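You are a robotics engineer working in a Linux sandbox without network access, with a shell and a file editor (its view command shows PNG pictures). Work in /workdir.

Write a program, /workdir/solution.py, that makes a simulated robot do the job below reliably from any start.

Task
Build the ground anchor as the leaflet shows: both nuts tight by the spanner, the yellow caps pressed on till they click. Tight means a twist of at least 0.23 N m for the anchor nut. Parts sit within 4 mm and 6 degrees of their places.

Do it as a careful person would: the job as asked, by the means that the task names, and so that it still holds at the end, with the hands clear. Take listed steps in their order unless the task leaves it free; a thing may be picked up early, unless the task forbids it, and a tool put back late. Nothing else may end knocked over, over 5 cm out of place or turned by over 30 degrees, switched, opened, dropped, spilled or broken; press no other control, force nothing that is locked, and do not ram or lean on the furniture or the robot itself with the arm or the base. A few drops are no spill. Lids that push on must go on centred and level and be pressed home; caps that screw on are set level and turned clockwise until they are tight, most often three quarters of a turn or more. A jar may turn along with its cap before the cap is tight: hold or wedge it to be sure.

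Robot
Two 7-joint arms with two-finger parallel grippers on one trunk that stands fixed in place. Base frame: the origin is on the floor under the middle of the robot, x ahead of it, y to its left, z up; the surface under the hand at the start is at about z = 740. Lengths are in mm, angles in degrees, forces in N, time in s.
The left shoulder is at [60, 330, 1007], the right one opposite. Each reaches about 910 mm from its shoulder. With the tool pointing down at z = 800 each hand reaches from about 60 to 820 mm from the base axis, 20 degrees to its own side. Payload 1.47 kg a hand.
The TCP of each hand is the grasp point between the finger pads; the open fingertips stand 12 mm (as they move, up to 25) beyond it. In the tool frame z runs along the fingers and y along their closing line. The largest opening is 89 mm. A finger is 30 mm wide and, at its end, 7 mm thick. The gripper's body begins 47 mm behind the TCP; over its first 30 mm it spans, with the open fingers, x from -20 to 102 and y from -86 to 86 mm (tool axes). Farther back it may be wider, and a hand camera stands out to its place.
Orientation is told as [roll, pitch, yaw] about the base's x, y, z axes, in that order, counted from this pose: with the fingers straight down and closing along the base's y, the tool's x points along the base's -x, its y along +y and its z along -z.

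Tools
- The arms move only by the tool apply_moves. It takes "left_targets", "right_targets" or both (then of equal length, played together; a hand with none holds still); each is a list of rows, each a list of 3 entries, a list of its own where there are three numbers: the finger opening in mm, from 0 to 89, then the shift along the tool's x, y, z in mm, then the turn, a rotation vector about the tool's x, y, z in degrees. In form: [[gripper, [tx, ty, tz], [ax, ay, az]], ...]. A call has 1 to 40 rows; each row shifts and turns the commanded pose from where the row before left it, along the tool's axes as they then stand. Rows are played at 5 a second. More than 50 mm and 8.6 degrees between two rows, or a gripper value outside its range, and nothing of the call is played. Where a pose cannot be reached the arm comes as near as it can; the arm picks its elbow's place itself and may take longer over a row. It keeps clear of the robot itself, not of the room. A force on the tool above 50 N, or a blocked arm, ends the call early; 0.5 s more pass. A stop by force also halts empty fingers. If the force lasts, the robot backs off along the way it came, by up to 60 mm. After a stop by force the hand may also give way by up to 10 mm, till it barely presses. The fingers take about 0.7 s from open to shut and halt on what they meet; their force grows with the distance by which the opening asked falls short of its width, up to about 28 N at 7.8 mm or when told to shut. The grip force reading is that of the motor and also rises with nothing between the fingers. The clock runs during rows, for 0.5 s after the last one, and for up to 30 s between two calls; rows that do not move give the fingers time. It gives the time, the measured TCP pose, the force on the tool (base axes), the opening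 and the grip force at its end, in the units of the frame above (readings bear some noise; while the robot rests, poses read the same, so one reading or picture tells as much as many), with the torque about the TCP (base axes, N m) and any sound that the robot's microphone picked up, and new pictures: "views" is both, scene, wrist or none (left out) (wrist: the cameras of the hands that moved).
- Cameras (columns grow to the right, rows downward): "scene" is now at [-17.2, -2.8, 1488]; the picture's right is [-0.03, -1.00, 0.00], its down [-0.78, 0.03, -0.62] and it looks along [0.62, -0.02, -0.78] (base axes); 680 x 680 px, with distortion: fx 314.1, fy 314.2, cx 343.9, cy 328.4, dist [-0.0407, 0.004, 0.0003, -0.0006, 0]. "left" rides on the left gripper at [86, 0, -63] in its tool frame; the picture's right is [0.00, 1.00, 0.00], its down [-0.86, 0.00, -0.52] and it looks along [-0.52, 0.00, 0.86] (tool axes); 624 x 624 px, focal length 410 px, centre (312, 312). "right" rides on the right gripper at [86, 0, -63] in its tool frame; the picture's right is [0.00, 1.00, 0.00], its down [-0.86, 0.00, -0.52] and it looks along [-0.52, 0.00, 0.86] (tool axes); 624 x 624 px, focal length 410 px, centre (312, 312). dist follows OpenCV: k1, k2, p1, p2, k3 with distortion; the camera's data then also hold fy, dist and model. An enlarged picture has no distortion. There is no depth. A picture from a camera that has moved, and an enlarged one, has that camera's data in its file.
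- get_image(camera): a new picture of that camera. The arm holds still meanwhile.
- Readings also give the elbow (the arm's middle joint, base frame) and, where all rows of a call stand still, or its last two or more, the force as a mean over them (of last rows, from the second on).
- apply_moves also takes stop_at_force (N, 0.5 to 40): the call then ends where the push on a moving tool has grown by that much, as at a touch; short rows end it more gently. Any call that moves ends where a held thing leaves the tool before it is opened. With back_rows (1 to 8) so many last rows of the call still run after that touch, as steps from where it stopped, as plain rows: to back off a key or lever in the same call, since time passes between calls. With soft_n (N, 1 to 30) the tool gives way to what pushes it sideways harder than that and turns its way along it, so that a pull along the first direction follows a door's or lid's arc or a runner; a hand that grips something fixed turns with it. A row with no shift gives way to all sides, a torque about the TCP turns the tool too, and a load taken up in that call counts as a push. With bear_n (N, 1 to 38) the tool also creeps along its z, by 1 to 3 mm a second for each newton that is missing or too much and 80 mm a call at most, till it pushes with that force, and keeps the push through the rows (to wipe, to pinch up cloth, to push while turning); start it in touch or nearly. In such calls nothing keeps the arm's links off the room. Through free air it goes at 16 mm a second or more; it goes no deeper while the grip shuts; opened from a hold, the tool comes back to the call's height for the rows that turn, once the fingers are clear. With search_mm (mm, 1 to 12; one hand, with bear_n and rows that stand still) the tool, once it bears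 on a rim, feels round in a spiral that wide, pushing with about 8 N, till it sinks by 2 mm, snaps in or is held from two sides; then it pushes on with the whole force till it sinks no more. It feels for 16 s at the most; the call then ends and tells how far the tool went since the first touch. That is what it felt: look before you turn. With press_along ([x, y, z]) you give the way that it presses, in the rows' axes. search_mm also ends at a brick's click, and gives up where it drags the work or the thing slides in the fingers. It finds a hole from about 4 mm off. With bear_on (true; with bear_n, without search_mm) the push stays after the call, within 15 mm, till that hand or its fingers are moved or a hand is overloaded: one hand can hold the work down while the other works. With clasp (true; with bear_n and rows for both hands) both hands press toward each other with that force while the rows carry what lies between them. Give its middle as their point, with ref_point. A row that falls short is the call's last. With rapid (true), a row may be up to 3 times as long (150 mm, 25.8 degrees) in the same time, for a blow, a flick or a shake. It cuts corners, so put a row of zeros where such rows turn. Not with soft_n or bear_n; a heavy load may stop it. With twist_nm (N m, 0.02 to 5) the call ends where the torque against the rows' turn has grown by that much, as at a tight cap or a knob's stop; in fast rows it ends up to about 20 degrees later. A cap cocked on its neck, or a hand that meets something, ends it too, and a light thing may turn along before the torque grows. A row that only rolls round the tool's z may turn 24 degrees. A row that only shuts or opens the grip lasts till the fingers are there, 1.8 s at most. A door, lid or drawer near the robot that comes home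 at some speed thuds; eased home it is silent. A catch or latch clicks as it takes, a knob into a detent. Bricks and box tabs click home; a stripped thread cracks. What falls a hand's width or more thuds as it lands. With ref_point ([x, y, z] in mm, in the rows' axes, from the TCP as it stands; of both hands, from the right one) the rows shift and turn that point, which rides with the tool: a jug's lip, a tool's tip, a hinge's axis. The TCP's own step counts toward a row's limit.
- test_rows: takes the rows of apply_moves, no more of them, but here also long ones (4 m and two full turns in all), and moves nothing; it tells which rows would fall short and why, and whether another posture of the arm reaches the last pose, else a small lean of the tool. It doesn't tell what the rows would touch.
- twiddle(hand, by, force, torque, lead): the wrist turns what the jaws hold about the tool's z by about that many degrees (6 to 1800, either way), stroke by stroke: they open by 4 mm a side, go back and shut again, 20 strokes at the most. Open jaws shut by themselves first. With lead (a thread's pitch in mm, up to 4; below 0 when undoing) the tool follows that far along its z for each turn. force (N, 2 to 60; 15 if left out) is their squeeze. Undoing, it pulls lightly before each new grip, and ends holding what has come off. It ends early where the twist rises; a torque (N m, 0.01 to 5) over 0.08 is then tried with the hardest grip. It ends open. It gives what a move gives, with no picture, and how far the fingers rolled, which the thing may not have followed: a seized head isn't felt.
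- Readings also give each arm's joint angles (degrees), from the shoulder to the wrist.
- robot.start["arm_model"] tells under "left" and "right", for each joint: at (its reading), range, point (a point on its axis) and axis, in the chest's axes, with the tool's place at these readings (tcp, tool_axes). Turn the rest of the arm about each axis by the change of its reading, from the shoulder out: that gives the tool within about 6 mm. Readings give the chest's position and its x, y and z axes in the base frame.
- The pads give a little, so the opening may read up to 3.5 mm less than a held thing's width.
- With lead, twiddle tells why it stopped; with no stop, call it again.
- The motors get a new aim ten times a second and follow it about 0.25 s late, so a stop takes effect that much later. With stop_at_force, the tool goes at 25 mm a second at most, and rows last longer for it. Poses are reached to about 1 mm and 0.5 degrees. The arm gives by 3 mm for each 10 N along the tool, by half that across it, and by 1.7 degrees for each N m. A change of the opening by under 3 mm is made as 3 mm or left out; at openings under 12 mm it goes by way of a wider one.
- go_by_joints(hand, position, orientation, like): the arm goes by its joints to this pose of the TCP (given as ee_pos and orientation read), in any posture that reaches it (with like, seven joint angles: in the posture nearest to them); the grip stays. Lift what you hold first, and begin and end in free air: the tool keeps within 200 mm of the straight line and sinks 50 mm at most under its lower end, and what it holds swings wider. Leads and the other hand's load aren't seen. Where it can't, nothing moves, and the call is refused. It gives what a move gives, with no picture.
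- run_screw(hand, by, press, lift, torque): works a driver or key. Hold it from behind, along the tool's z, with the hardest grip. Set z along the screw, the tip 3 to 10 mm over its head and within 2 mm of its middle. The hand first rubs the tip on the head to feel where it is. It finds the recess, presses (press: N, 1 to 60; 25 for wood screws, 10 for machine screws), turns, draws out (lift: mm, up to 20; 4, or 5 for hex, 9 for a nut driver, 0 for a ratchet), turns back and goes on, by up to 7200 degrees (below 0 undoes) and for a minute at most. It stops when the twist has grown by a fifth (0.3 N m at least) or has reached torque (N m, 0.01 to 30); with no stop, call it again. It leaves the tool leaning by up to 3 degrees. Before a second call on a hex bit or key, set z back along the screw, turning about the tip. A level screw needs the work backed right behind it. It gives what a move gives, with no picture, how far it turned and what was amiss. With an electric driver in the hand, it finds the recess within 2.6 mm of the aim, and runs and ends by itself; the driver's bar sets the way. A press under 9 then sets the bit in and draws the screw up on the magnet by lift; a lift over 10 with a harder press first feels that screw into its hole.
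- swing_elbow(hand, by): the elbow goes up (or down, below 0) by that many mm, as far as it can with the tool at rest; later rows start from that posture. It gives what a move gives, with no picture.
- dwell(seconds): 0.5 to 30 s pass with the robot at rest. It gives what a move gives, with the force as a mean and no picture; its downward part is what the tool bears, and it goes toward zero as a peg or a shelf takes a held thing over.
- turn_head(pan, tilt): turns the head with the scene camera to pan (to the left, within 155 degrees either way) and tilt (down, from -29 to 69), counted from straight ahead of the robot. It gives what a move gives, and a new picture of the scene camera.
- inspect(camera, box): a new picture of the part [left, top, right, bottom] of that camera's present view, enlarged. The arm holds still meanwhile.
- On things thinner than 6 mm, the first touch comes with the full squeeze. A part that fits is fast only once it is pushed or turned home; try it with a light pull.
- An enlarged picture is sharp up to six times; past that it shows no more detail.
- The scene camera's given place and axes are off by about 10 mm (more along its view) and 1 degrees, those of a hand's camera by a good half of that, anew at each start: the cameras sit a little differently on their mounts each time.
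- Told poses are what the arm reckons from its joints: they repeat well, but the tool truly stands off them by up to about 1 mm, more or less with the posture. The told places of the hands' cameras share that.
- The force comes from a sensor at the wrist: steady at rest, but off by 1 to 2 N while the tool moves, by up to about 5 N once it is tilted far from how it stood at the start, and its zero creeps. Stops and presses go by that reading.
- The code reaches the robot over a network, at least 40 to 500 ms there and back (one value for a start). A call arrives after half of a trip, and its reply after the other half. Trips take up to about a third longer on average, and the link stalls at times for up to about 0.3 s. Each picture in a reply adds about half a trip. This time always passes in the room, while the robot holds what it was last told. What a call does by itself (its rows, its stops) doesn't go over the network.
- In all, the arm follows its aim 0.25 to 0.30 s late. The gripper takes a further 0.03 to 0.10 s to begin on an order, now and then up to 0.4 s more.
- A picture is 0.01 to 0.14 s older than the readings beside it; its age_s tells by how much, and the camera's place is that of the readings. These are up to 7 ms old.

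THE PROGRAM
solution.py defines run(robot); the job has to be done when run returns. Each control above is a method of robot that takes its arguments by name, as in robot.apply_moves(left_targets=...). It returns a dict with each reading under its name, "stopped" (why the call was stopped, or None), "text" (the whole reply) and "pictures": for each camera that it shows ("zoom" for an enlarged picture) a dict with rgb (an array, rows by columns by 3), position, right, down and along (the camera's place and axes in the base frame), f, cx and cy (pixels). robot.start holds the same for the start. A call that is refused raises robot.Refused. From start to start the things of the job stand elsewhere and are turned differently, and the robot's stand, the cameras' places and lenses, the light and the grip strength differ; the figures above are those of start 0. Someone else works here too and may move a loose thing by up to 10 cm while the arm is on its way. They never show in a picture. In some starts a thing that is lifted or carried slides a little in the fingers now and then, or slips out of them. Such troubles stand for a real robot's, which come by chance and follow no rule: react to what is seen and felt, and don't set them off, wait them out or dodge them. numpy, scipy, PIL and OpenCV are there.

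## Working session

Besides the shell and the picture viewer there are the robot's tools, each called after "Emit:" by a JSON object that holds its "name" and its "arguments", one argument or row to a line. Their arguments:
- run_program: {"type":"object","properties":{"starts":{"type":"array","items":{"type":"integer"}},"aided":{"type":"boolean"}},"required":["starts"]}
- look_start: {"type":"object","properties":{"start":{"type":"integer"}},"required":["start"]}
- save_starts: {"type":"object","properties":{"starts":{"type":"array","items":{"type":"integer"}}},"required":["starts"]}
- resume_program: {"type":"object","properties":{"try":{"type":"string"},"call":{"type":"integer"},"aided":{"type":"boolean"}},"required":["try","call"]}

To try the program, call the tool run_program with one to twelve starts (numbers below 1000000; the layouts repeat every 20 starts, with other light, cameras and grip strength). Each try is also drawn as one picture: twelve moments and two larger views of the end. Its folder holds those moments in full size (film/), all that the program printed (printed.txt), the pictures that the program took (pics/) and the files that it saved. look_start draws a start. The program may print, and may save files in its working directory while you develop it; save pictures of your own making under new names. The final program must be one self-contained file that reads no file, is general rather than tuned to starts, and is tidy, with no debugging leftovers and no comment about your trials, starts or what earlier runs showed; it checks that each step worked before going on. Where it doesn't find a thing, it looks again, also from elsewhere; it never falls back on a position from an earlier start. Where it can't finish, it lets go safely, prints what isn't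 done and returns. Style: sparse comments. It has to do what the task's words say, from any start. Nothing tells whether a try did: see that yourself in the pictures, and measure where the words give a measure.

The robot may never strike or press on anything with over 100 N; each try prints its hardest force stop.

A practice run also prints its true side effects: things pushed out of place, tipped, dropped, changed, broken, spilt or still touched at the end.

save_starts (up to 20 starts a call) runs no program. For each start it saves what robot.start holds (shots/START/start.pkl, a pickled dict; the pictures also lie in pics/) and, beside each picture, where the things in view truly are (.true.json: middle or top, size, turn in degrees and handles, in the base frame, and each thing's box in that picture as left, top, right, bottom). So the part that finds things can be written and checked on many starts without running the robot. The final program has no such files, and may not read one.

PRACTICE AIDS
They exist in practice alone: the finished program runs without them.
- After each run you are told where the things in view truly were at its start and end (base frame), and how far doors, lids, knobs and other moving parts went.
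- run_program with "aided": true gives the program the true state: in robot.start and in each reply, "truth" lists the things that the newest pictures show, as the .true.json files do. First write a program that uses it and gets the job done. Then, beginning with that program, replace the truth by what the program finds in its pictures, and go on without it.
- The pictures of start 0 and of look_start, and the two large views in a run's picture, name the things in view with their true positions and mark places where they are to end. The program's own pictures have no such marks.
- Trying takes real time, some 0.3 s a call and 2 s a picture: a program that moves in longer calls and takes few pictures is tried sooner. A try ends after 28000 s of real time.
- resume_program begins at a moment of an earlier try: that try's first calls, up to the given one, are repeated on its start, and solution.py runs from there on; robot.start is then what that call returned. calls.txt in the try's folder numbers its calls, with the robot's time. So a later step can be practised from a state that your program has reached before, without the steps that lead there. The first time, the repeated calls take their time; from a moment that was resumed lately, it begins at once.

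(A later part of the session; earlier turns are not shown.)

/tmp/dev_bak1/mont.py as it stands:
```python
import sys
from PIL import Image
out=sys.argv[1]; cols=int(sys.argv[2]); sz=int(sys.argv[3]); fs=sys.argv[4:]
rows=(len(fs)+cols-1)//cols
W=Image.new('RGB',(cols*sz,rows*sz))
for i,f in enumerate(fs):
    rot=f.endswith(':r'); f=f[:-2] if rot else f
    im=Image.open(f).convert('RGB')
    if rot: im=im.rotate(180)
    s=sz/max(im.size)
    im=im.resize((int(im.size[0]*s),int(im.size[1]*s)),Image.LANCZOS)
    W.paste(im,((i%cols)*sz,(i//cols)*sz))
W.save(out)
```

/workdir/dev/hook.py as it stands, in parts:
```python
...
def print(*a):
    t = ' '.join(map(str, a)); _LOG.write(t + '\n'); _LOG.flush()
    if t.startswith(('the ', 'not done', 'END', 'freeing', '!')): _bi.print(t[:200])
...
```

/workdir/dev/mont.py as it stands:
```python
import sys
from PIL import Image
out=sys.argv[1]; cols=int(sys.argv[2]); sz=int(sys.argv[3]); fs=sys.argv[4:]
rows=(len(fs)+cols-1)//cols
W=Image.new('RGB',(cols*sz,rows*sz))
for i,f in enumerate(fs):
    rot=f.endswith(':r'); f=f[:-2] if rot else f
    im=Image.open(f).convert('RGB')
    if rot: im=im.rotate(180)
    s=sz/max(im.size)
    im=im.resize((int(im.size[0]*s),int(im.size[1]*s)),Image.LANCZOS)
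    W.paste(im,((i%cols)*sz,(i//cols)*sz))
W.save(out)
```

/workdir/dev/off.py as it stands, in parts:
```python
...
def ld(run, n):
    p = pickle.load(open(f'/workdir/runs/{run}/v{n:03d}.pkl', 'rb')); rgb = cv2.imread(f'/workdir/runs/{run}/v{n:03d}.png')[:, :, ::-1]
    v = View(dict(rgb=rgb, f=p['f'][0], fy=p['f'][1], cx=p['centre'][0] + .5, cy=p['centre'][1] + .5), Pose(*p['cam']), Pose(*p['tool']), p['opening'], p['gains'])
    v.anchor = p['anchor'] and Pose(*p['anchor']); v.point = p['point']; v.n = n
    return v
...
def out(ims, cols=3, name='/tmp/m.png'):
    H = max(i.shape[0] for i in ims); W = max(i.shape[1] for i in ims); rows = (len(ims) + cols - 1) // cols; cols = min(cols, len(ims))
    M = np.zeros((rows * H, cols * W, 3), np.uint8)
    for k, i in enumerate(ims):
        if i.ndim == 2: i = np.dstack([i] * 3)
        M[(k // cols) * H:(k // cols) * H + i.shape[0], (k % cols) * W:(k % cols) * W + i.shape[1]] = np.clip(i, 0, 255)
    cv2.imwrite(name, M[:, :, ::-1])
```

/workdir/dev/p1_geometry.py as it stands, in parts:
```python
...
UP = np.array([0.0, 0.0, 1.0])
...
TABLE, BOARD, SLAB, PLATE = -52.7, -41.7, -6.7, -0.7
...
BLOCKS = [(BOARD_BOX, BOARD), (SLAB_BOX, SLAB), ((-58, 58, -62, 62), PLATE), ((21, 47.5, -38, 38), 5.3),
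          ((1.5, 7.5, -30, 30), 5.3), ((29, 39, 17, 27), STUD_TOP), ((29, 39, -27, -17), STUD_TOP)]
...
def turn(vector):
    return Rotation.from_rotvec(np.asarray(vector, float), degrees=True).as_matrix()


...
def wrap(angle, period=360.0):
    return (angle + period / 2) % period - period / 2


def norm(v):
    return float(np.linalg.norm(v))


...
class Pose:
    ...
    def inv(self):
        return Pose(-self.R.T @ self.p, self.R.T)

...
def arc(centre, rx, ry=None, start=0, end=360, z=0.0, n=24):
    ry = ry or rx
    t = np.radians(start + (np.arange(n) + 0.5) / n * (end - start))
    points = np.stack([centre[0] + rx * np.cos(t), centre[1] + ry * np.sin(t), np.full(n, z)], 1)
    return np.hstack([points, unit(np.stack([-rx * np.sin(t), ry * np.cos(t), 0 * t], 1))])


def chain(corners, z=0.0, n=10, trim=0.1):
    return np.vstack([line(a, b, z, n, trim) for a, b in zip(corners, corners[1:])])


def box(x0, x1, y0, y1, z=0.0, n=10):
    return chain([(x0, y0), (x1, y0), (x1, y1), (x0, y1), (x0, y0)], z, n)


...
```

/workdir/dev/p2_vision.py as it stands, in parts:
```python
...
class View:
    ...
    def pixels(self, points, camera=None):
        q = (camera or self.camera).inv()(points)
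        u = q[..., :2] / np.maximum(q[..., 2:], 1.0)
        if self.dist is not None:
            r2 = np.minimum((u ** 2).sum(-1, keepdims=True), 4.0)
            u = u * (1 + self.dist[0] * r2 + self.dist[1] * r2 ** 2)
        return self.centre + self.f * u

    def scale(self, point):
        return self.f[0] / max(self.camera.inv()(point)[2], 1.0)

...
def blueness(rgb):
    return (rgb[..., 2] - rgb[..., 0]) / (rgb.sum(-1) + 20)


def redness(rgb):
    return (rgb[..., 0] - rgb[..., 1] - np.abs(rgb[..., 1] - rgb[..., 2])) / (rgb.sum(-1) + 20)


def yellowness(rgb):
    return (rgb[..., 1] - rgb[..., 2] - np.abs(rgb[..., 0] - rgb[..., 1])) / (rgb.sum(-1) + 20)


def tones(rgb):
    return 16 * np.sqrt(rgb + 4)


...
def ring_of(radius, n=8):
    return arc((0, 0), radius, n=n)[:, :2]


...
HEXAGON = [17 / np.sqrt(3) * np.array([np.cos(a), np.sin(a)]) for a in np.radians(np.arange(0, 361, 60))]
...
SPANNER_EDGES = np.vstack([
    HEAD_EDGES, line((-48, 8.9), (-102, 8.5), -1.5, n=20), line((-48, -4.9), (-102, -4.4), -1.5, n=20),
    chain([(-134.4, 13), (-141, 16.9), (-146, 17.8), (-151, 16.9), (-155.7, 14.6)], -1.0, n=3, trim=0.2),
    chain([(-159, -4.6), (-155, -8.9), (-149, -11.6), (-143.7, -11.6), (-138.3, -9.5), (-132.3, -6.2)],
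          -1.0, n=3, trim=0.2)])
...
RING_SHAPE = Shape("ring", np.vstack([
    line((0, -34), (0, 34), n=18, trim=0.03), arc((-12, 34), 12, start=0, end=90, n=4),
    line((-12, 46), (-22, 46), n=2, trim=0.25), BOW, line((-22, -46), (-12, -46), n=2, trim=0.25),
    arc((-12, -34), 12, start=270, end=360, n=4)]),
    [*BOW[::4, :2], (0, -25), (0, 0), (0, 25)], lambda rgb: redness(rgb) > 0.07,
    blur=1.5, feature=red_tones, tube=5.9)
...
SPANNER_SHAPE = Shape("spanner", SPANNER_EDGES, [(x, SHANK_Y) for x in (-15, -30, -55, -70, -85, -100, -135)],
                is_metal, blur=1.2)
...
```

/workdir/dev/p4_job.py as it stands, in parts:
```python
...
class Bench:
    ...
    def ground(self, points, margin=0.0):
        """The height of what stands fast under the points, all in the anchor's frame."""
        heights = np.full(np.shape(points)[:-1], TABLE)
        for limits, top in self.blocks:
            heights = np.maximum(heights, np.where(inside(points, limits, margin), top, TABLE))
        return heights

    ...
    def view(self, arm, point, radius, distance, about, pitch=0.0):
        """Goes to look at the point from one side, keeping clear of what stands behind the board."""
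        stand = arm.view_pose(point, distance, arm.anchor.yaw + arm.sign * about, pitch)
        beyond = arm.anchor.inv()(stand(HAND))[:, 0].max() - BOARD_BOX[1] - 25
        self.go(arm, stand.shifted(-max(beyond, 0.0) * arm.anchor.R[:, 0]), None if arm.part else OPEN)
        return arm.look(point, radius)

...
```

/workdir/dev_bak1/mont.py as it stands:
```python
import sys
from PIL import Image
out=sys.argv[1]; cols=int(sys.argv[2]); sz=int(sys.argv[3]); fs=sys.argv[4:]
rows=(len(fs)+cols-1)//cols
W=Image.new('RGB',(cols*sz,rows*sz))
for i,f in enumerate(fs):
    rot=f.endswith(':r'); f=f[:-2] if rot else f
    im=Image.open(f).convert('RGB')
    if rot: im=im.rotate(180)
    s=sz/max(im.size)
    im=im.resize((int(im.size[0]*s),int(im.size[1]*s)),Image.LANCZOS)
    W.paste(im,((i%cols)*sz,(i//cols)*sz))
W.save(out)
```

View /tmp/m.png

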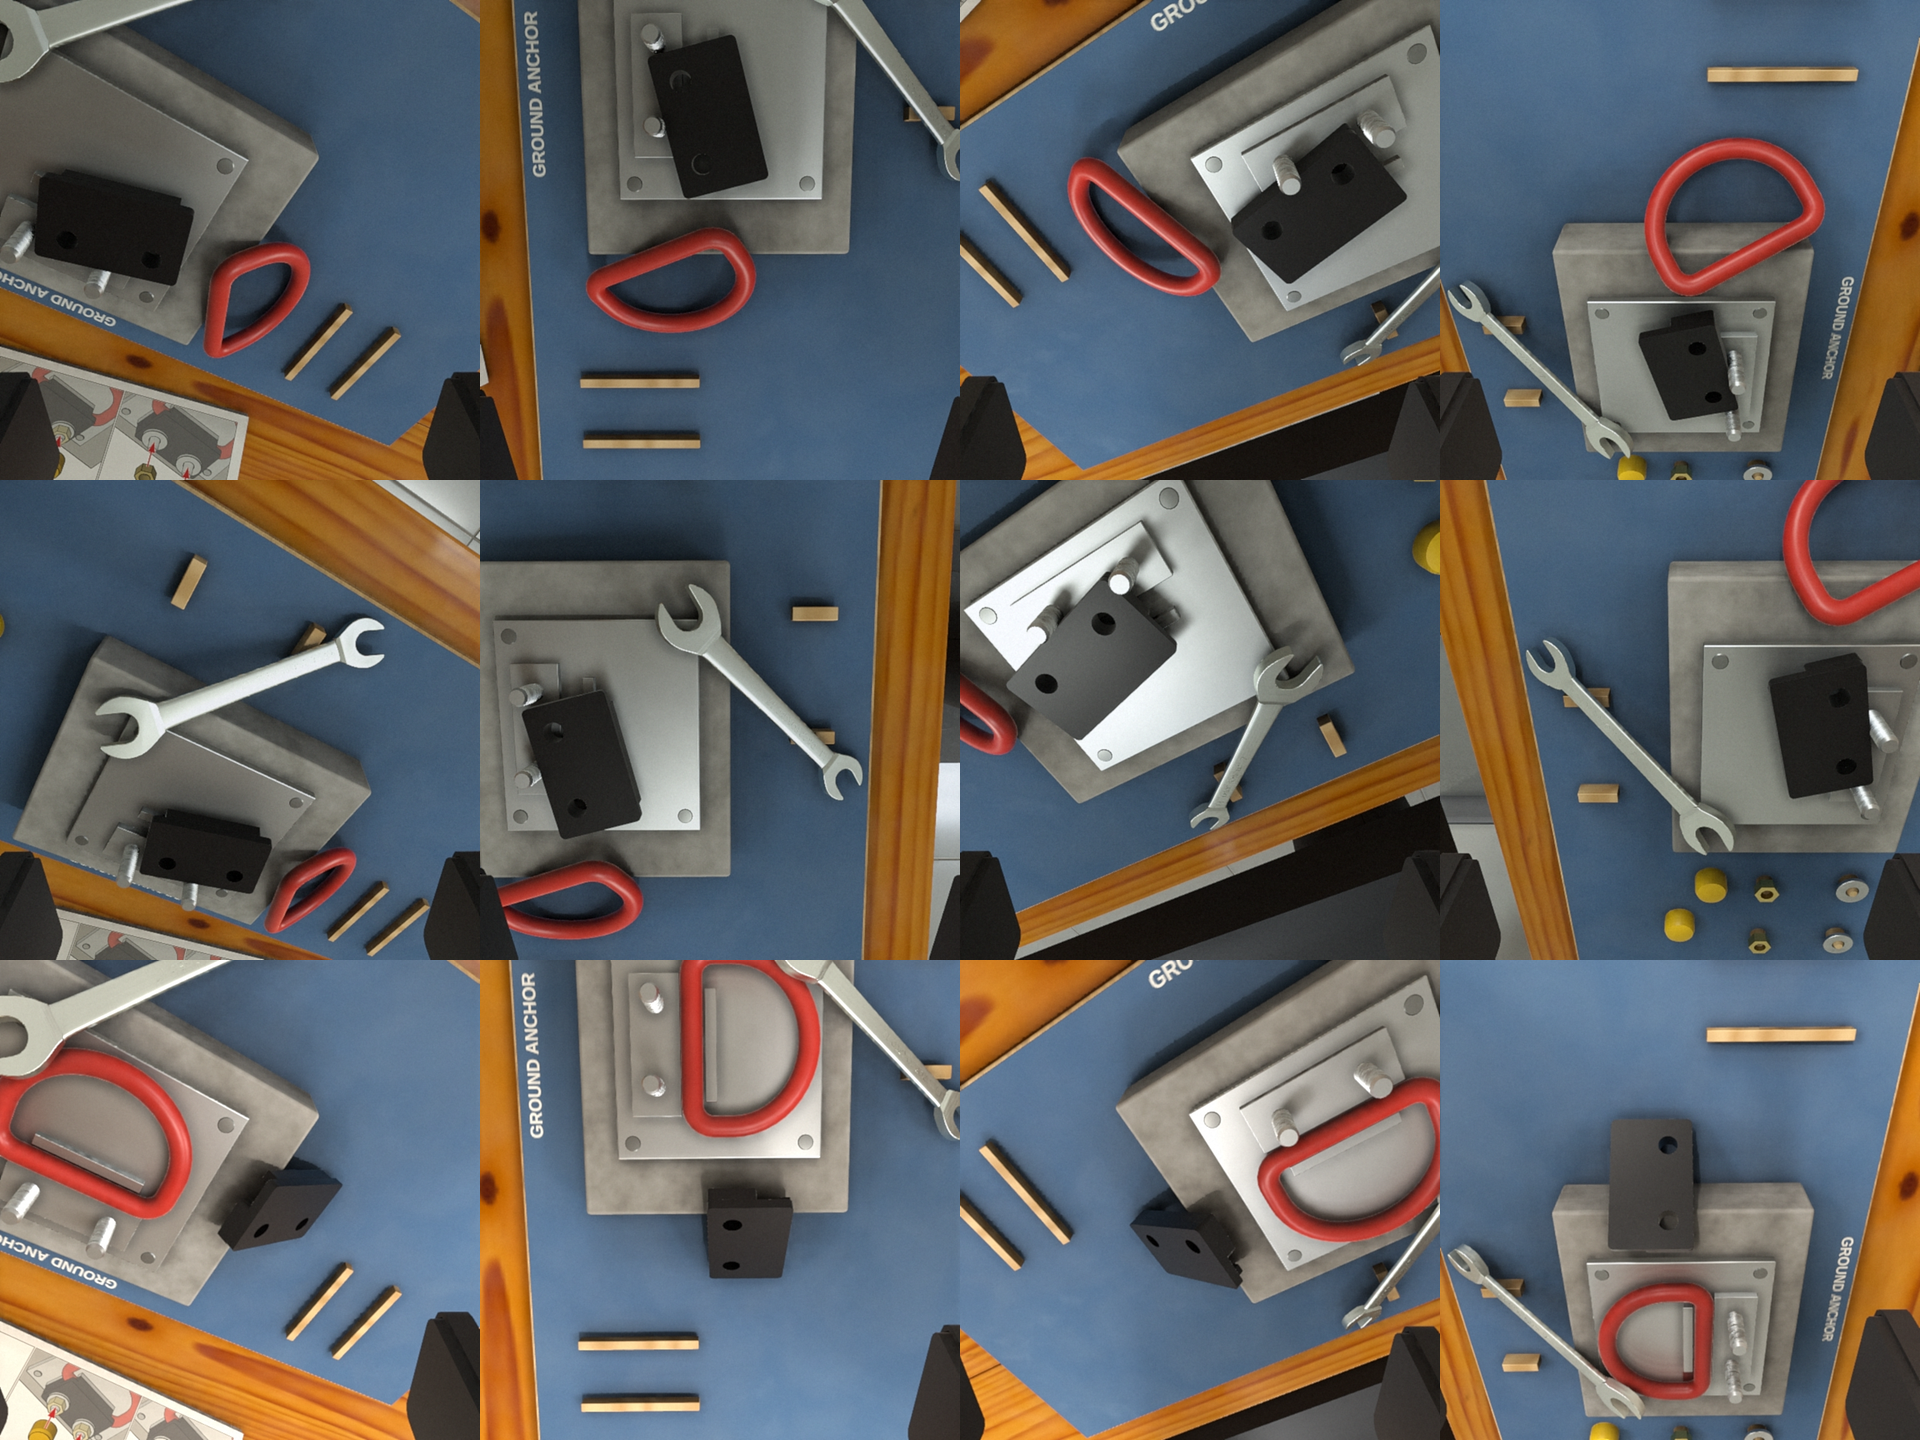

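```bash
cd /workdir; f=""; for s in 22 24 29 32; do f="$f runs/025_start$s/v018.png runs/025_start$s/v022.png"; done; for s in 20 25 26 39; do f="$f runs/025_start$s/v021.png runs/025_start$s/v025.png"; done; f="$f runs/025_start35/v023.png runs/025_start35/v027.png runs/025_start28/v045.png runs/025_start36/v045.png"; python3 dev/mont.py /tmp/m.png 5 384 $f; grep -h '!' runs/025_start*/printed.txt | grep -v views | tr '\n' ';'
```

```text
! mode 1;! dropped clamp [-19.  66.  88.];! dropped spanner [-84.  -6.  88.];! mode 0;! dropped ring [ 29. 112.  88.];! dropped clamp [19.  8. 89.];! dropped spanner [-88.  -9.  88.];! mode 0;! dropped ring [-29. -41.  77.];! dropped clamp [ 5. 52. 88.];! dropped spanner [-79.  -3.  88.];! mode 0;! dropped ring [-24.  78.  89.];! dropped clamp [25. -1. 80.];! dropped spanner [-74.  -0.  89.];! mode 1;! dropped clamp [ 5. 53. 88.];! dropped spanner [-54.  13.  88.];! mode 1;! dropped clamp [-16.  97.  89.];! dropped spanner [-53.  12.  89.];! mode 2;! dropped washer [37.  3. 88.];! dropped washer [  48. -108.   89.];! dropped nut [ 19. -58.  89.];! dropped nut [ 34. -21.  76.];! dropped cap [ 10. -19.  88.];! dropped cap [ 34. -21.  81.];! mode 0;! dropped ring [-19. -15.  88.];! dropped clamp [24.  0. 80.];! dropped spanner [-64.   5.  89.];! mode 0;! dropped ring [-35.  46.  89.];! dropped clamp [25.  1. 80.];! dropped spanner [-54.  13.  75.];! mode 1;! dropped clamp [13. 20. 89.];! dropped spanner [-54.  12.  88.];! mode 2;! dropped washer [34. 22. 88.];! dropped washer [ 44. -86.  88.];! dropped nut [34. 22. 77.];! dropped nut [ 34. -22.  78.];! dropped cap [ -1. -78.  88.];! dropped cap [-18. -93.  88.];! mode 1;! dropped clamp [10. 49. 89.];! dropped spanner [-59.   9.  88.];
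```

View /tmp/m.png

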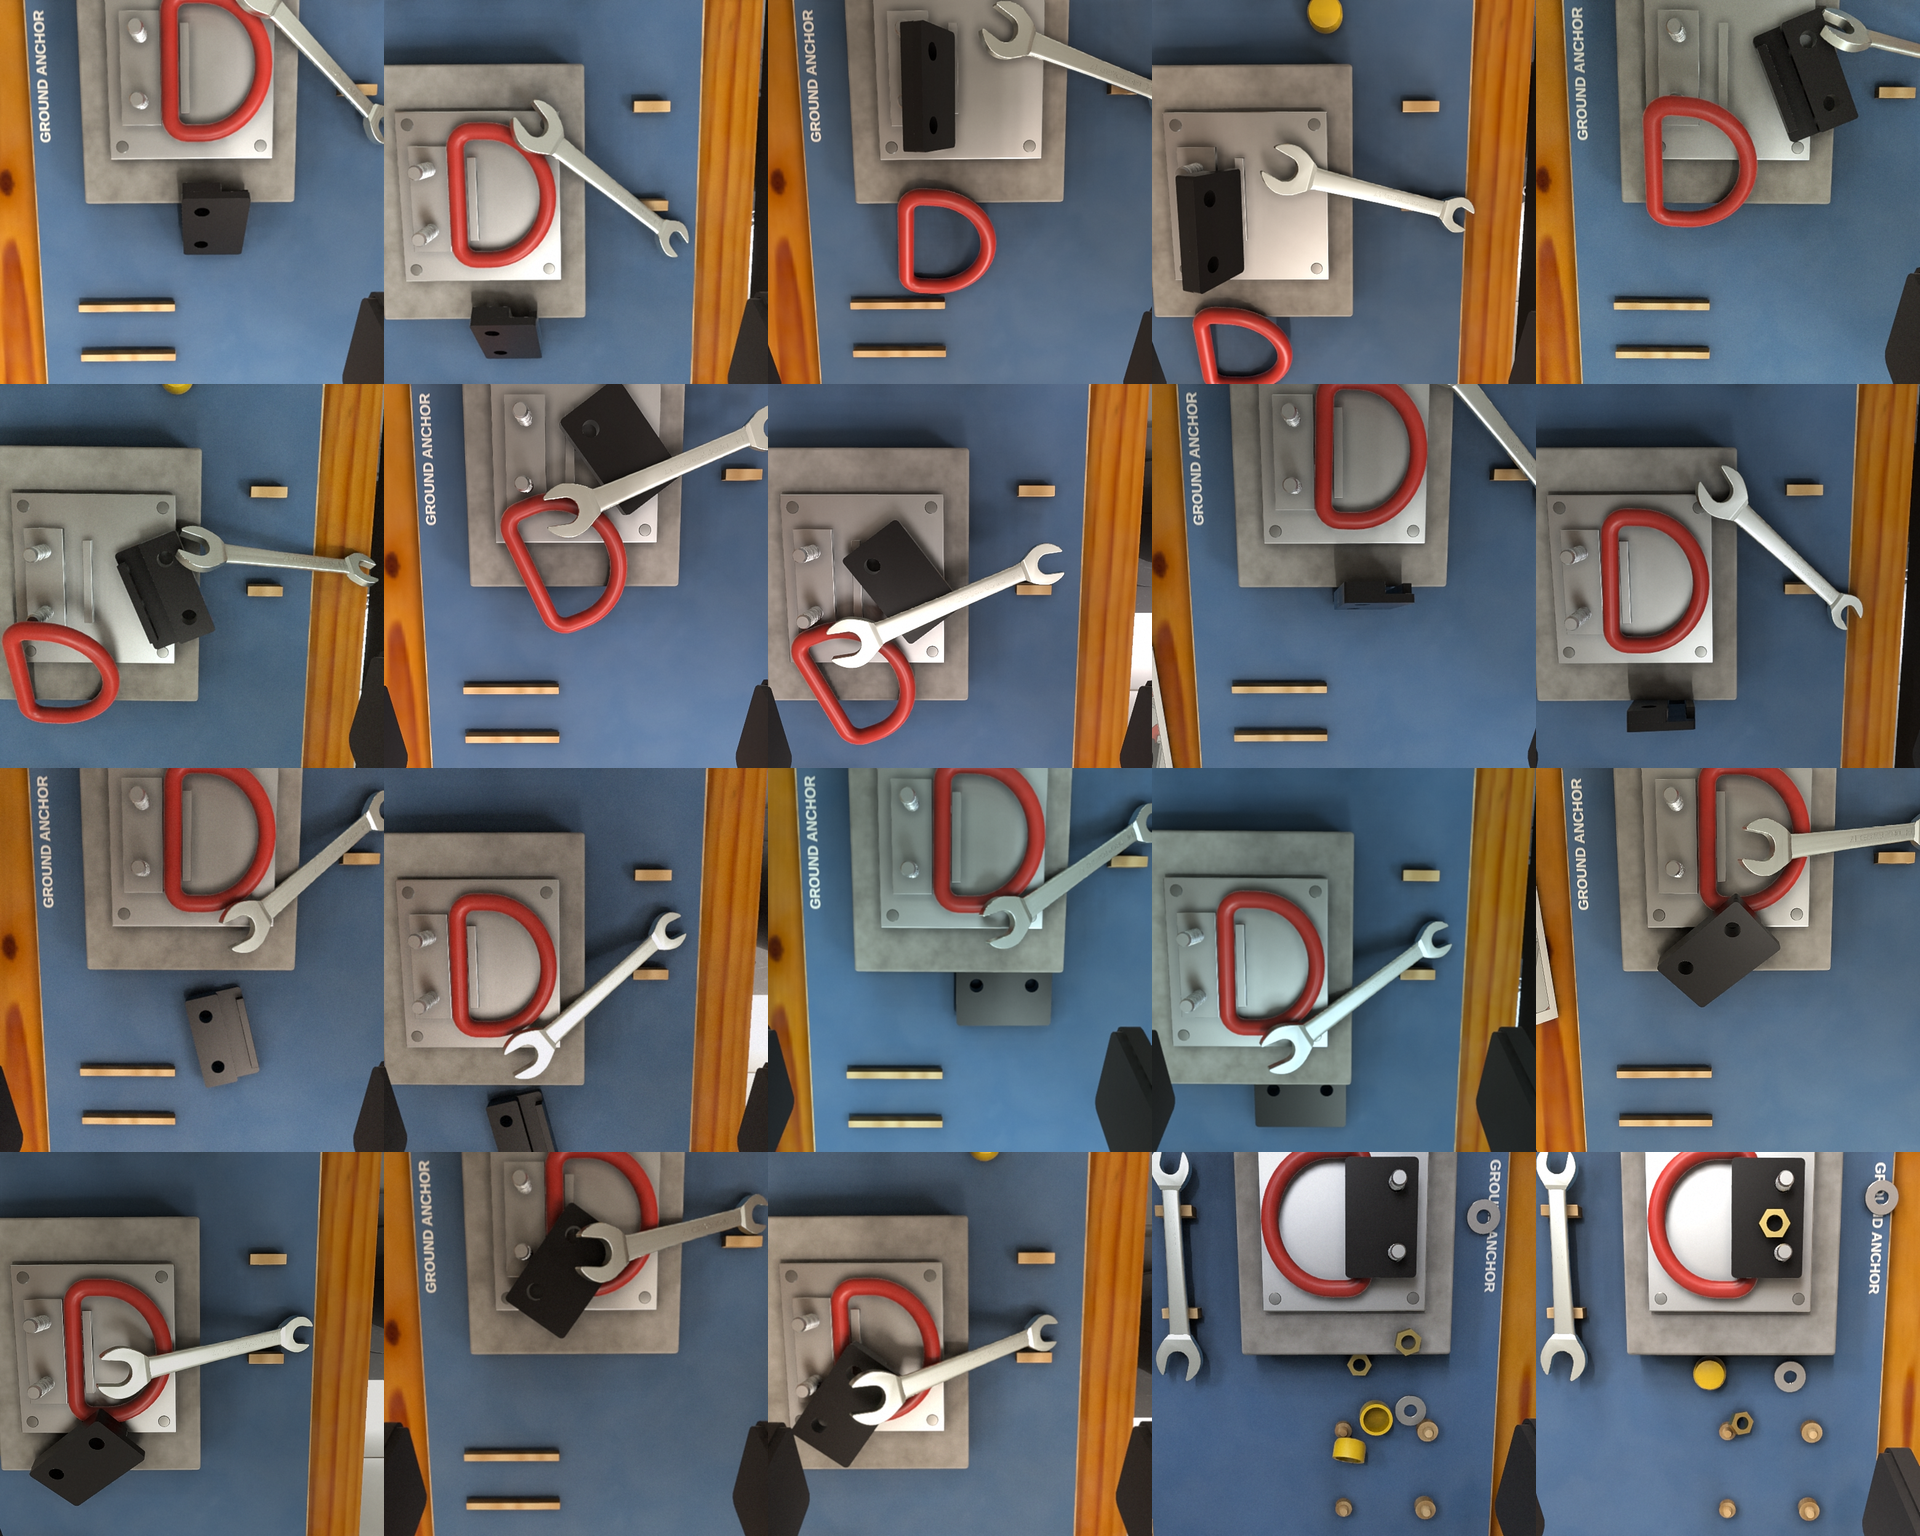

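```bash
cd /workdir; cat > /tmp/c.py <<'E'
exec(open('dev/off.py').read())
ims=[]
def crop(run,n,pt,r,S=400):
    v=ld(run,n); c=v.anchor(pt); u=v.pixels(c); h=r*v.scale(c)
    M=np.array([[S/(2*h),0,-(u[0]-h)*S/(2*h)],[0,S/(2*h),-(u[1]-h)*S/(2*h)]])
    return cv2.warpAffine(np.clip(255*(v.image/255)**.55,0,255).astype(np.uint8),M,(S,S),flags=cv2.INTER_CUBIC)
for n in (20,21,22,23): ims.append(crop('025_start25',n,[-22,150,-32],55))
for n in (20,21,22,23): ims.append(crop('025_start20',n,[-20,115,-10],55))
for n in (44,45,46,47): ims.append(crop('025_start28',n,[15,-165,-32],50))
out(ims,4)
E
python3 /tmp/c.py
```

```text
(no output)
```

View /tmp/m.png

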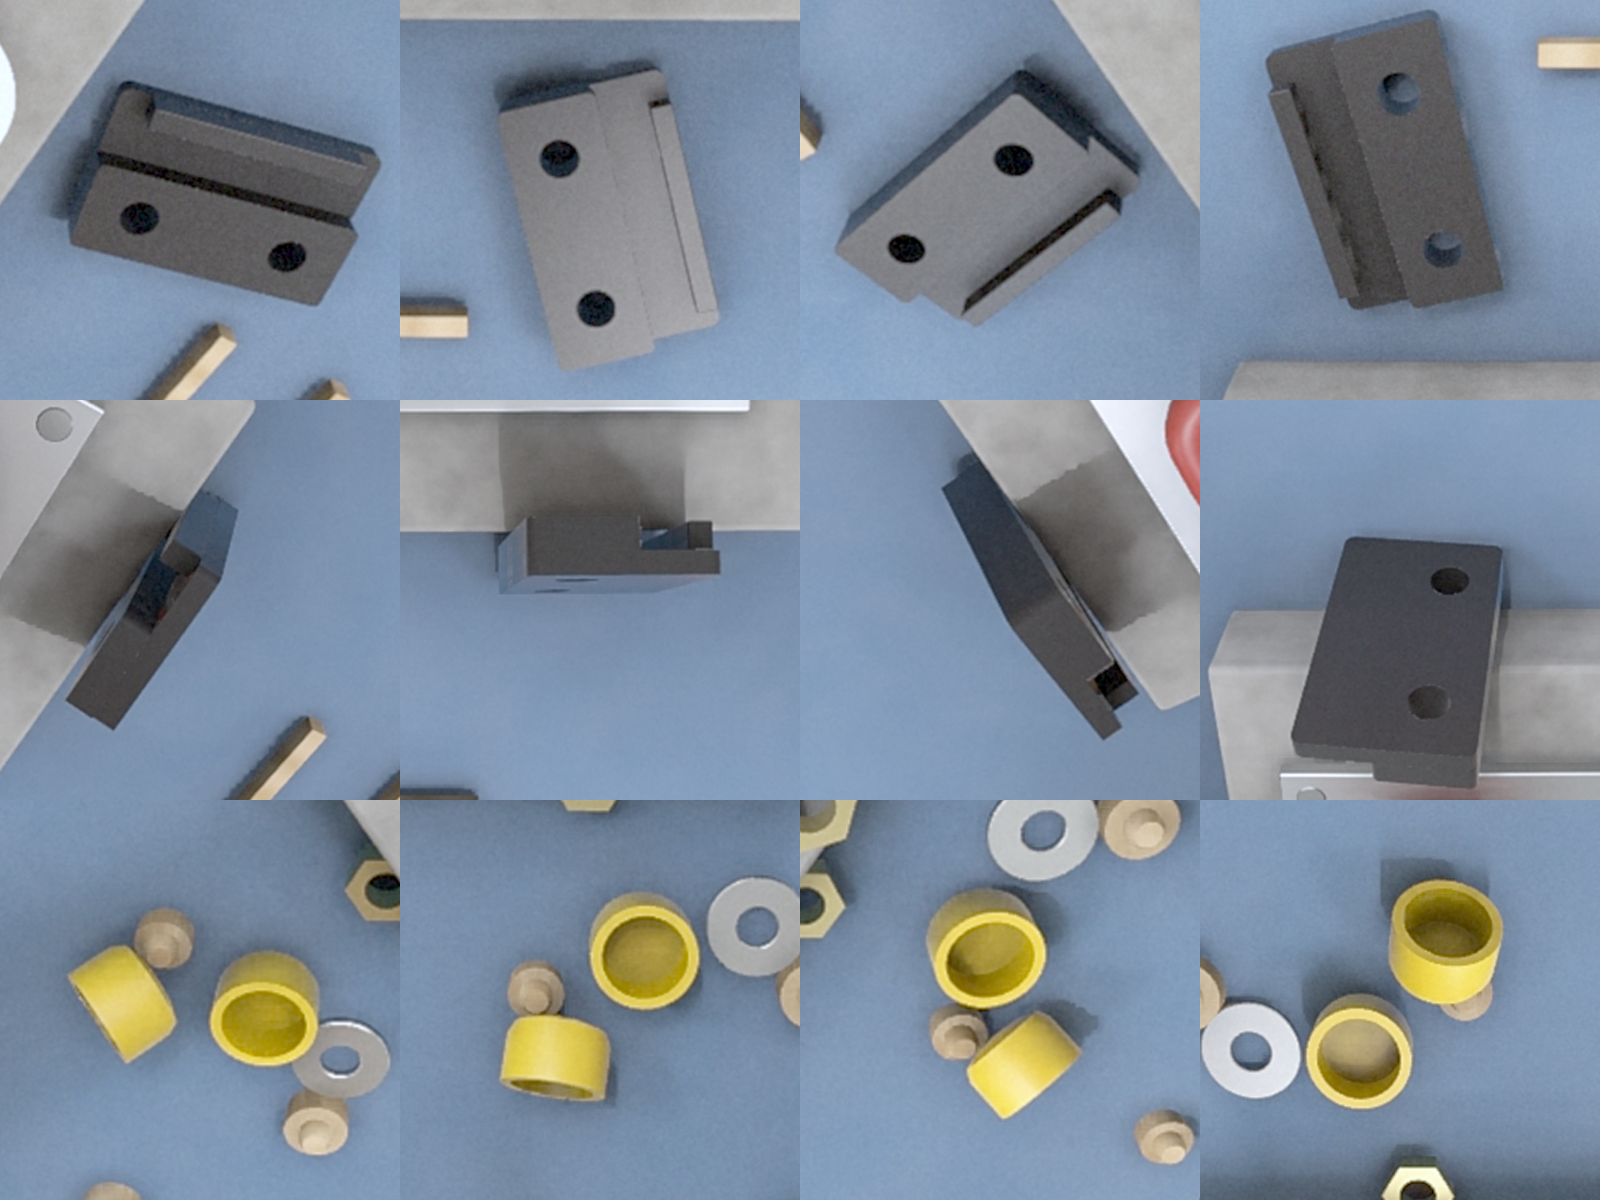

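```bash
cd /workdir; cp -r dev dev_bak2; cat > dev/h1.py <<'E'
def is_metal(rgb):
    return np.abs(blueness(rgb)) < 0.13
def is_red(rgb): return redness(rgb) > 0.07
def is_black(rgb): return (rgb.max(-1) < 110) & is_metal(rgb)
def is_brass(rgb): return (blueness(rgb) < -0.08) | (rgb.max(-1) > 235)
def is_yellow(rgb): return (yellowness(rgb) > 0.12) & (blueness(rgb) < -0.2)

def rim(edges, z, facing, outer=True):
    face = np.tile(facing * UP, (len(edges), 1))
    return np.hstack([edges[:, :3] + z * UP, edges[:, 3:], face, np.cross(edges[:, 3:], UP) if outer else face])

def circle(r, z, facing, outer=True, y=0.0, n=16):
    return rim(arc((0, y), r, n=n), z, facing, outer)

class Solid:
    def __init__(self, edges, core, colour, tube=0.0, feature=tones):
        self.edges, self.core, self.colour, self.tube, self.feature = np.float32(np.vstack(edges)), np.float32(core), colour, tube, feature
        self.middle = (self.edges[:, :3].min(0) + self.edges[:, :3].max(0)) / 2
        self.radius = np.linalg.norm(self.edges[:, :3] - self.middle, axis=1).max() + tube

def at(points, z): return np.c_[points, np.full(len(points), z)]
S_RING = Solid([np.hstack([RING_SHAPE.edges[::2], np.zeros((33, 6))])], RING_SHAPE.edges[::5, :3], is_red, tube=5.9)
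S_CLAMP = Solid([rim(box(-33, 14, -38, 38, n=6), 0, 1), rim(box(-13, 14, -38, 38, n=4), -14, -1), rim(box(-32, -27, -31, 31, n=4)[[4,5,6,7,12,13,14,15]], -14, -1)]
    + [circle(5.5, z, f, False, y, 8) for z, f in ((0, 1), (-14, -1)) for y in (-22, 22)],
    [(x, y, -6) for x in (-27, -10, 8) for y in (-32, -10, 10, 32)], is_black)
S_WASHER = Solid([circle(13, 0, 1), circle(13, -3, -1), circle(5.4, 0, 1, False, n=8), circle(5.4, -3, -1, False, n=8)], at(ring_of(9), -1.5), is_metal)
S_NUT = Solid([rim(chain(HEXAGON, n=3, trim=0.2), 0, 1), rim(chain(HEXAGON, n=3, trim=0.2), -8, -1), circle(5.2, 0, 1, False, n=8), circle(5.2, -8, -1, False, n=8)], at(ring_of(7), -4), is_brass)
S_CAP = Solid([circle(11.5, 0, 1), circle(13, -15, -1), circle(10.3, -15, -1, False)], at(ring_of(8), -7.5), is_yellow)
S_SPANNER = Solid([rim(SPANNER_EDGES[::2], 0, 1, False), rim(SPANNER_EDGES[::2] * [1, 1, -1, 1, 1, 1], -7, -1, False)], SPANNER_SHAPE.patches + [0, 0, -3.5], is_metal)

class Ground:
    def __init__(self, blocks):
        self.map = np.full((1000, 1400), TABLE, np.float32)
        for limits, top in blocks: self.add(limits, top)
    def add(self, limits, top):
        x0, x1, y0, y1 = np.round(np.add(limits, [500, 500, 700, 700])).astype(int)
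        self.map[x0:x1 + 1, y0:y1 + 1] = np.maximum(self.map[x0:x1 + 1, y0:y1 + 1], top)
    def __call__(self, points):
        cell = np.clip(points[..., :2] + [500.5, 700.5], 0, [999, 1399]).astype(int)
        return self.map[cell[..., 0], cell[..., 1]]

BINS = 12
class Evidence:
    def __init__(self, view, solid, anchor, centre):
        self.view, self.solid = view, solid
        self.camera = anchor.inv() @ view.camera
        self.scale = view.scale(anchor(centre))
        image = cv2.GaussianBlur(tones(view.image), (0, 0), max(1.0, 0.35 * self.scale))
        gx, gy = (cv2.Sobel(image, cv2.CV_32F, *order) for order in ((1, 0), (0, 1)))
        field = ((gx + 1j * gy) ** 2).mean(-1)
        normal = np.sqrt(field)
        floor = max(6.0, 3.0 * np.median(np.abs(normal)))
        edges = cv2.Canny(np.int16(4 * normal.real), np.int16(4 * normal.imag), 4 * floor, 8 * floor, L2gradient=True) > 0
        self.edges = edges
        angle = np.angle(normal, deg=True) + 90
        self.gaps = [cv2.distanceTransform(np.uint8(~(edges & (np.abs(wrap(angle - 180 * k / BINS, 180)) < 15))), cv2.DIST_L2, 5) / self.scale for k in range(BINS)]
        self.colour = np.float32(solid.colour(cv2.GaussianBlur(view.image, (0, 0), 1.0)))
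    def focus(self, blur):
        near = [np.exp(-(gap / blur) ** 2) for gap in self.gaps]
        w = int(5 * blur * self.scale) | 1
        self.maps = np.stack([m - BG * cv2.blur(m, (w, w)) for m in near] + [cv2.GaussianBlur(self.colour, (0, 0), 0.5 * blur * self.scale)])
        self.maps[:, [0, -1]] = self.maps[:, :, [0, -1]] = 0
    def pixels(self, q):
        u = q[:, :2] / q[:, 2:] * np.float32(self.view.f[:, None]) + np.float32(self.view.centre[:, None] + 0.5)
        return np.clip(u[:, 1], 0, self.maps.shape[1] - 1).astype(np.int32), np.clip(u[:, 0], 0, self.maps.shape[2] - 1).astype(np.int32)
    def __call__(self, p, R):
        s = self.solid
        R, p = np.float32(self.camera.R.T @ R), np.float32(self.camera.inv()(p))[..., None]
        q, along = R @ (s.edges[:, :3] - s.middle).T + p, R @ s.edges[:, 3:6].T
        facing = np.minimum(((R @ s.edges[:, 6:9].T) * q).sum(1), ((R @ s.edges[:, 9:].T) * q).sum(1)) <= 0
        t = along[:, :2] * q[:, 2:] - q[:, :2] * along[:, 2:]
        k = np.round(np.arctan2(t[:, 1], t[:, 0]) * (BINS / np.pi)).astype(np.int32) % BINS
        if s.tube:
            side = np.cross(along, q, axis=1); side *= s.tube / np.linalg.norm(side, axis=1, keepdims=True)
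            hit = (self.maps[(k, *self.pixels(q + side))] + self.maps[(k, *self.pixels(q - side))]) / 2
        else:
            hit = self.maps[(k, *self.pixels(q))]
        colour = self.maps[-1][self.pixels(R @ (s.core - s.middle).T + p)].mean(1)
        return (hit * facing).sum(1) / (facing.sum(1) + 4), colour
BG = 0.7
def hunt(views, solid, anchor, ground, centre, reach, rng, n=60000, log=False):
    evidence = [Evidence(v, solid, anchor, centre) for v in views]
    body = solid.edges[::2, :3] - solid.middle
    def gap(p, R):
        q = np.einsum('nij,mj->nmi', R, body) + p[:, None]
        return (q[..., 2] - solid.tube - ground(q)).min(1)
    def score(p, R):
        e, c = np.mean([ev(p, R) for ev in evidence], 0)
        return e + 0.5 * np.minimum(c, 0.8) + 0.02 * np.minimum(gap(p, R) + 3, 0)
    def scores(p, R):
        return np.concatenate([score(p[i:i + 2000], R[i:i + 2000]) for i in range(0, len(p), 2000)])
    spread = np.where(rng.random(n) < 0.5, 20, 90)[:, None]
    R = turn(rng.normal(size=(n, 3)) * spread * [1, 1, 0]) @ turn(rng.uniform(0, 360, (n, 1)) * UP)
    p = centre + rng.uniform(-reach, reach, (n, 3)) * [1, 1, 0]
    p[:, 2] += rng.uniform(-2, 6, n) - np.concatenate([gap(p[i:i + 2000], R[i:i + 2000]) for i in range(0, n, 2000)])
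    start = np.clip(solid.radius / 7, 3.5, 9)
    for blur, keep in zip(np.geomspace(start, 0.9, 12), np.geomspace(2000, 60, 12).astype(int)):
        for ev in evidence: ev.focus(blur)
        for _ in range(2):
            s = scores(p, R)
            order = np.argsort(-s)
            cell = np.round(np.c_[p / solid.radius * 3, R[:, :, 0] * (2 if solid.radius > 30 else 0), R[:, :, 2] * 1.2][order])
            best = order[np.sort(np.unique(cell, axis=0, return_index=True)[1])[:keep]]
            top = p[best], R[best], s[best]
            m = int(np.clip(6000 / len(best), 6, 40))
            p, R = np.repeat(p[best], m, 0), np.repeat(R[best], m, 0)
            step = blur * rng.uniform(0.1, 1, (len(p), 1)) * (np.arange(len(p)) % m > 0)[:, None]
            p = p + 0.6 * step * rng.normal(size=p.shape)
            lever = np.sqrt((body ** 2).sum(1).mean() - (body ** 2).mean(0))
            flips = 180 * np.eye(3)[rng.integers(3, size=len(p))] * (np.arange(len(p)) % m == 1)[:, None]
            R = R @ turn(np.degrees(0.5 * step / lever) * rng.normal(size=p.shape)) @ turn(flips)
        if log: print(round(blur, 1), len(best), top[2][:3], top[0][0])
    found = []
    for p, R, s in zip(*top):
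        if all(norm(p - q(solid.middle)) > solid.radius * 0.7 for _, q in found):
            found.append((s, Pose(p - R @ solid.middle, R)))
    return found[:4], evidence

def sov(v, anchor, solid, pose, S=320, r=None):
    P = anchor @ pose; c = P(solid.middle); u = v.pixels(c); h = (r or solid.radius + 12) * v.scale(c); k = S / (2 * h)
    M = np.array([[k, 0, -(u[0] - h) * k], [0, k, -(u[1] - h) * k]])
    im = cv2.warpAffine(np.clip(255 * (v.image / 255) ** .6, 0, 255).astype(np.uint8), M, (S, S), flags=cv2.INTER_CUBIC)
    e = P.inv()(v.camera.p) - solid.edges[:, :3]
    vis = np.maximum((e * solid.edges[:, 6:9]).sum(1), (e * solid.edges[:, 9:]).sum(1)) >= 0
    for q in v.pixels(P(solid.edges[vis, :3])): cv2.circle(im, tuple(np.round((M @ [*q, 1]) * 8).astype(int).tolist()), 14, (0, 255, 0), -1, cv2.LINE_AA, 3)
    return im
E
cat > dev/hs.py <<'E'
import sys, time
exec(open('/workdir/dev/off.py').read()); exec(open('/workdir/dev/h1.py').read())
CASES = []
for s, n in ((21, 17), (22, 17), (24, 17), (29, 17), (32, 17), (20, 20), (25, 20), (26, 20), (39, 20), (35, 22)):
    CASES += [('spanner', s, n + 4), ('clamp', s, n)] + ([('ring', s, n)] if n == 17 else [])
for s in (28, 36): CASES += [(k, s, 44) for k in ('washer', 'nut', 'cap')]
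SOL = dict(ring=S_RING, clamp=S_CLAMP, washer=S_WASHER, nut=S_NUT, cap=S_CAP, spanner=S_SPANNER)
G = Ground(BLOCKS)
def case(name, s, n, seed=0, log=False, **k):
    V = [ld(f'025_start{s}', n + i) for i in range(4)]; A = V[0].anchor; t = time.time()
    f, ev = hunt(V, SOL[name], A, G, A.inv()(V[0].point), 125, np.random.default_rng(seed), log=log, **k)
    print(name, s, 't%.0f' % (time.time() - t), ' ; '.join('%.2f %s tilt %.0f' % (sc, p(SOL[name].middle).round(), p.tilt) for sc, p in f[:3]), flush=True)
    return V, A, f, ev
if __name__ == '__main__':
    ims = []
    for name, s, n in CASES:
        if name in sys.argv[1:]:
            V, A, f, ev = case(name, s, n)
            for sc, p in f[:3 if SOL[name].radius < 30 else 1]: ims += [sov(V[i], A, SOL[name], p) for i in (1, 3)]
    out(ims, 6, '/tmp/m_%s.png' % sys.argv[1])
E
export OMP_NUM_THREADS=1; (python3 dev/hs.py spanner ring > /tmp/a.txt 2>&1 &  python3 dev/hs.py clamp > /tmp/b.txt 2>&1; wait); cat /tmp/a.txt /tmp/b.txt
```

```text
spanner 21 t11 0.89 [-100.  -14.  -14.] tilt 22
ring 21 t8 0.85 [ 26. 119. -16.] tilt 144
spanner 22 t11 0.88 [-95.  -8. -10.] tilt 30 ; 0.67 [-38.  58.  10.] tilt 120 ; 0.65 [-73.  -2.  66.] tilt 88
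ring 22 t8 0.77 [-17.  -3.   6.] tilt 179
spanner 24 t11 0.91 [-95.  -3. -10.] tilt 19 ; 0.68 [-56.  40.  14.] tilt 88 ; 0.64 [ 36. -65.  15.] tilt 95
ring 24 t7 0.87 [ 11. 131. -17.] tilt 26
spanner 29 t11 0.80 [-140.  -16.  -15.] tilt 47 ; 0.66 [-45. -64.   5.] tilt 95 ; 0.64 [ 36. -65.  10.] tilt 86
ring 29 t8 0.88 [19. 67. 17.] tilt 29
spanner 32 t11 0.83 [-60.  12.  14.] tilt 6 ; 0.67 [ 32. -65.  15.] tilt 94 ; 0.62 [-44. -65.   3.] tilt 94
ring 32 t8 0.81 [ 3. 74.  3.] tilt 10
spanner 20 t10 0.91 [-115.  -18.  -17.] tilt 18 ; 0.68 [ 31. -65.   9.] tilt 94 ; 0.66 [-25.  55.  15.] tilt 59
spanner 25 t10 0.91 [-87.  19.  -8.] tilt 24 ; 0.65 [-41. -64.   7.] tilt 86 ; 0.62 [ 39. -65.  13.] tilt 85
spanner 26 t9 0.91 [-83.  20.  -7.] tilt 24 ; 0.65 [-31.  71.  21.] tilt 126 ; 0.63 [ 32. -64.   8.] tilt 86
spanner 39 t10 0.88 [-86.  -0.  -2.] tilt 26 ; 0.65 [ 30. -65.  10.] tilt 85 ; 0.62 [-48. -59.   8.] tilt 88
spanner 35 t10 0.85 [-74.   7.   4.] tilt 31 ; 0.64 [-48. -60.   4.] tilt 88 ; 0.64 [ 35. -65.   7.] tilt 94
clamp 21 t8 0.75 [ 6. 18. 12.] tilt 179 ; 0.59 [12. 47. 33.] tilt 103 ; 0.54 [ 4. 11. 43.] tilt 128
clamp 22 t8 0.88 [-16. 110. -11.] tilt 44
clamp 24 t9 0.85 [19. 15. 25.] tilt 67
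clamp 29 t8 0.84 [-51.   6.   7.] tilt 179
clamp 32 t9 0.75 [-30.  -1.   9.] tilt 5 ; 0.54 [-7. -9. 30.] tilt 37
clamp 20 t8 0.78 [-19. 102.  -4.] tilt 73 ; 0.58 [-21.  92.  25.] tilt 69
clamp 25 t8 0.86 [-25. 156. -35.] tilt 179 ; 0.57 [-20. 136.  -4.] tilt 57
clamp 26 t8 0.81 [-35. 119. -35.] tilt 0 ; 0.63 [-40. 101.  -4.] tilt 71
clamp 39 t8 0.89 [ 7. 80.  7.] tilt 21
clamp 35 t8 0.73 [ 6. 35. 19.] tilt 1
```

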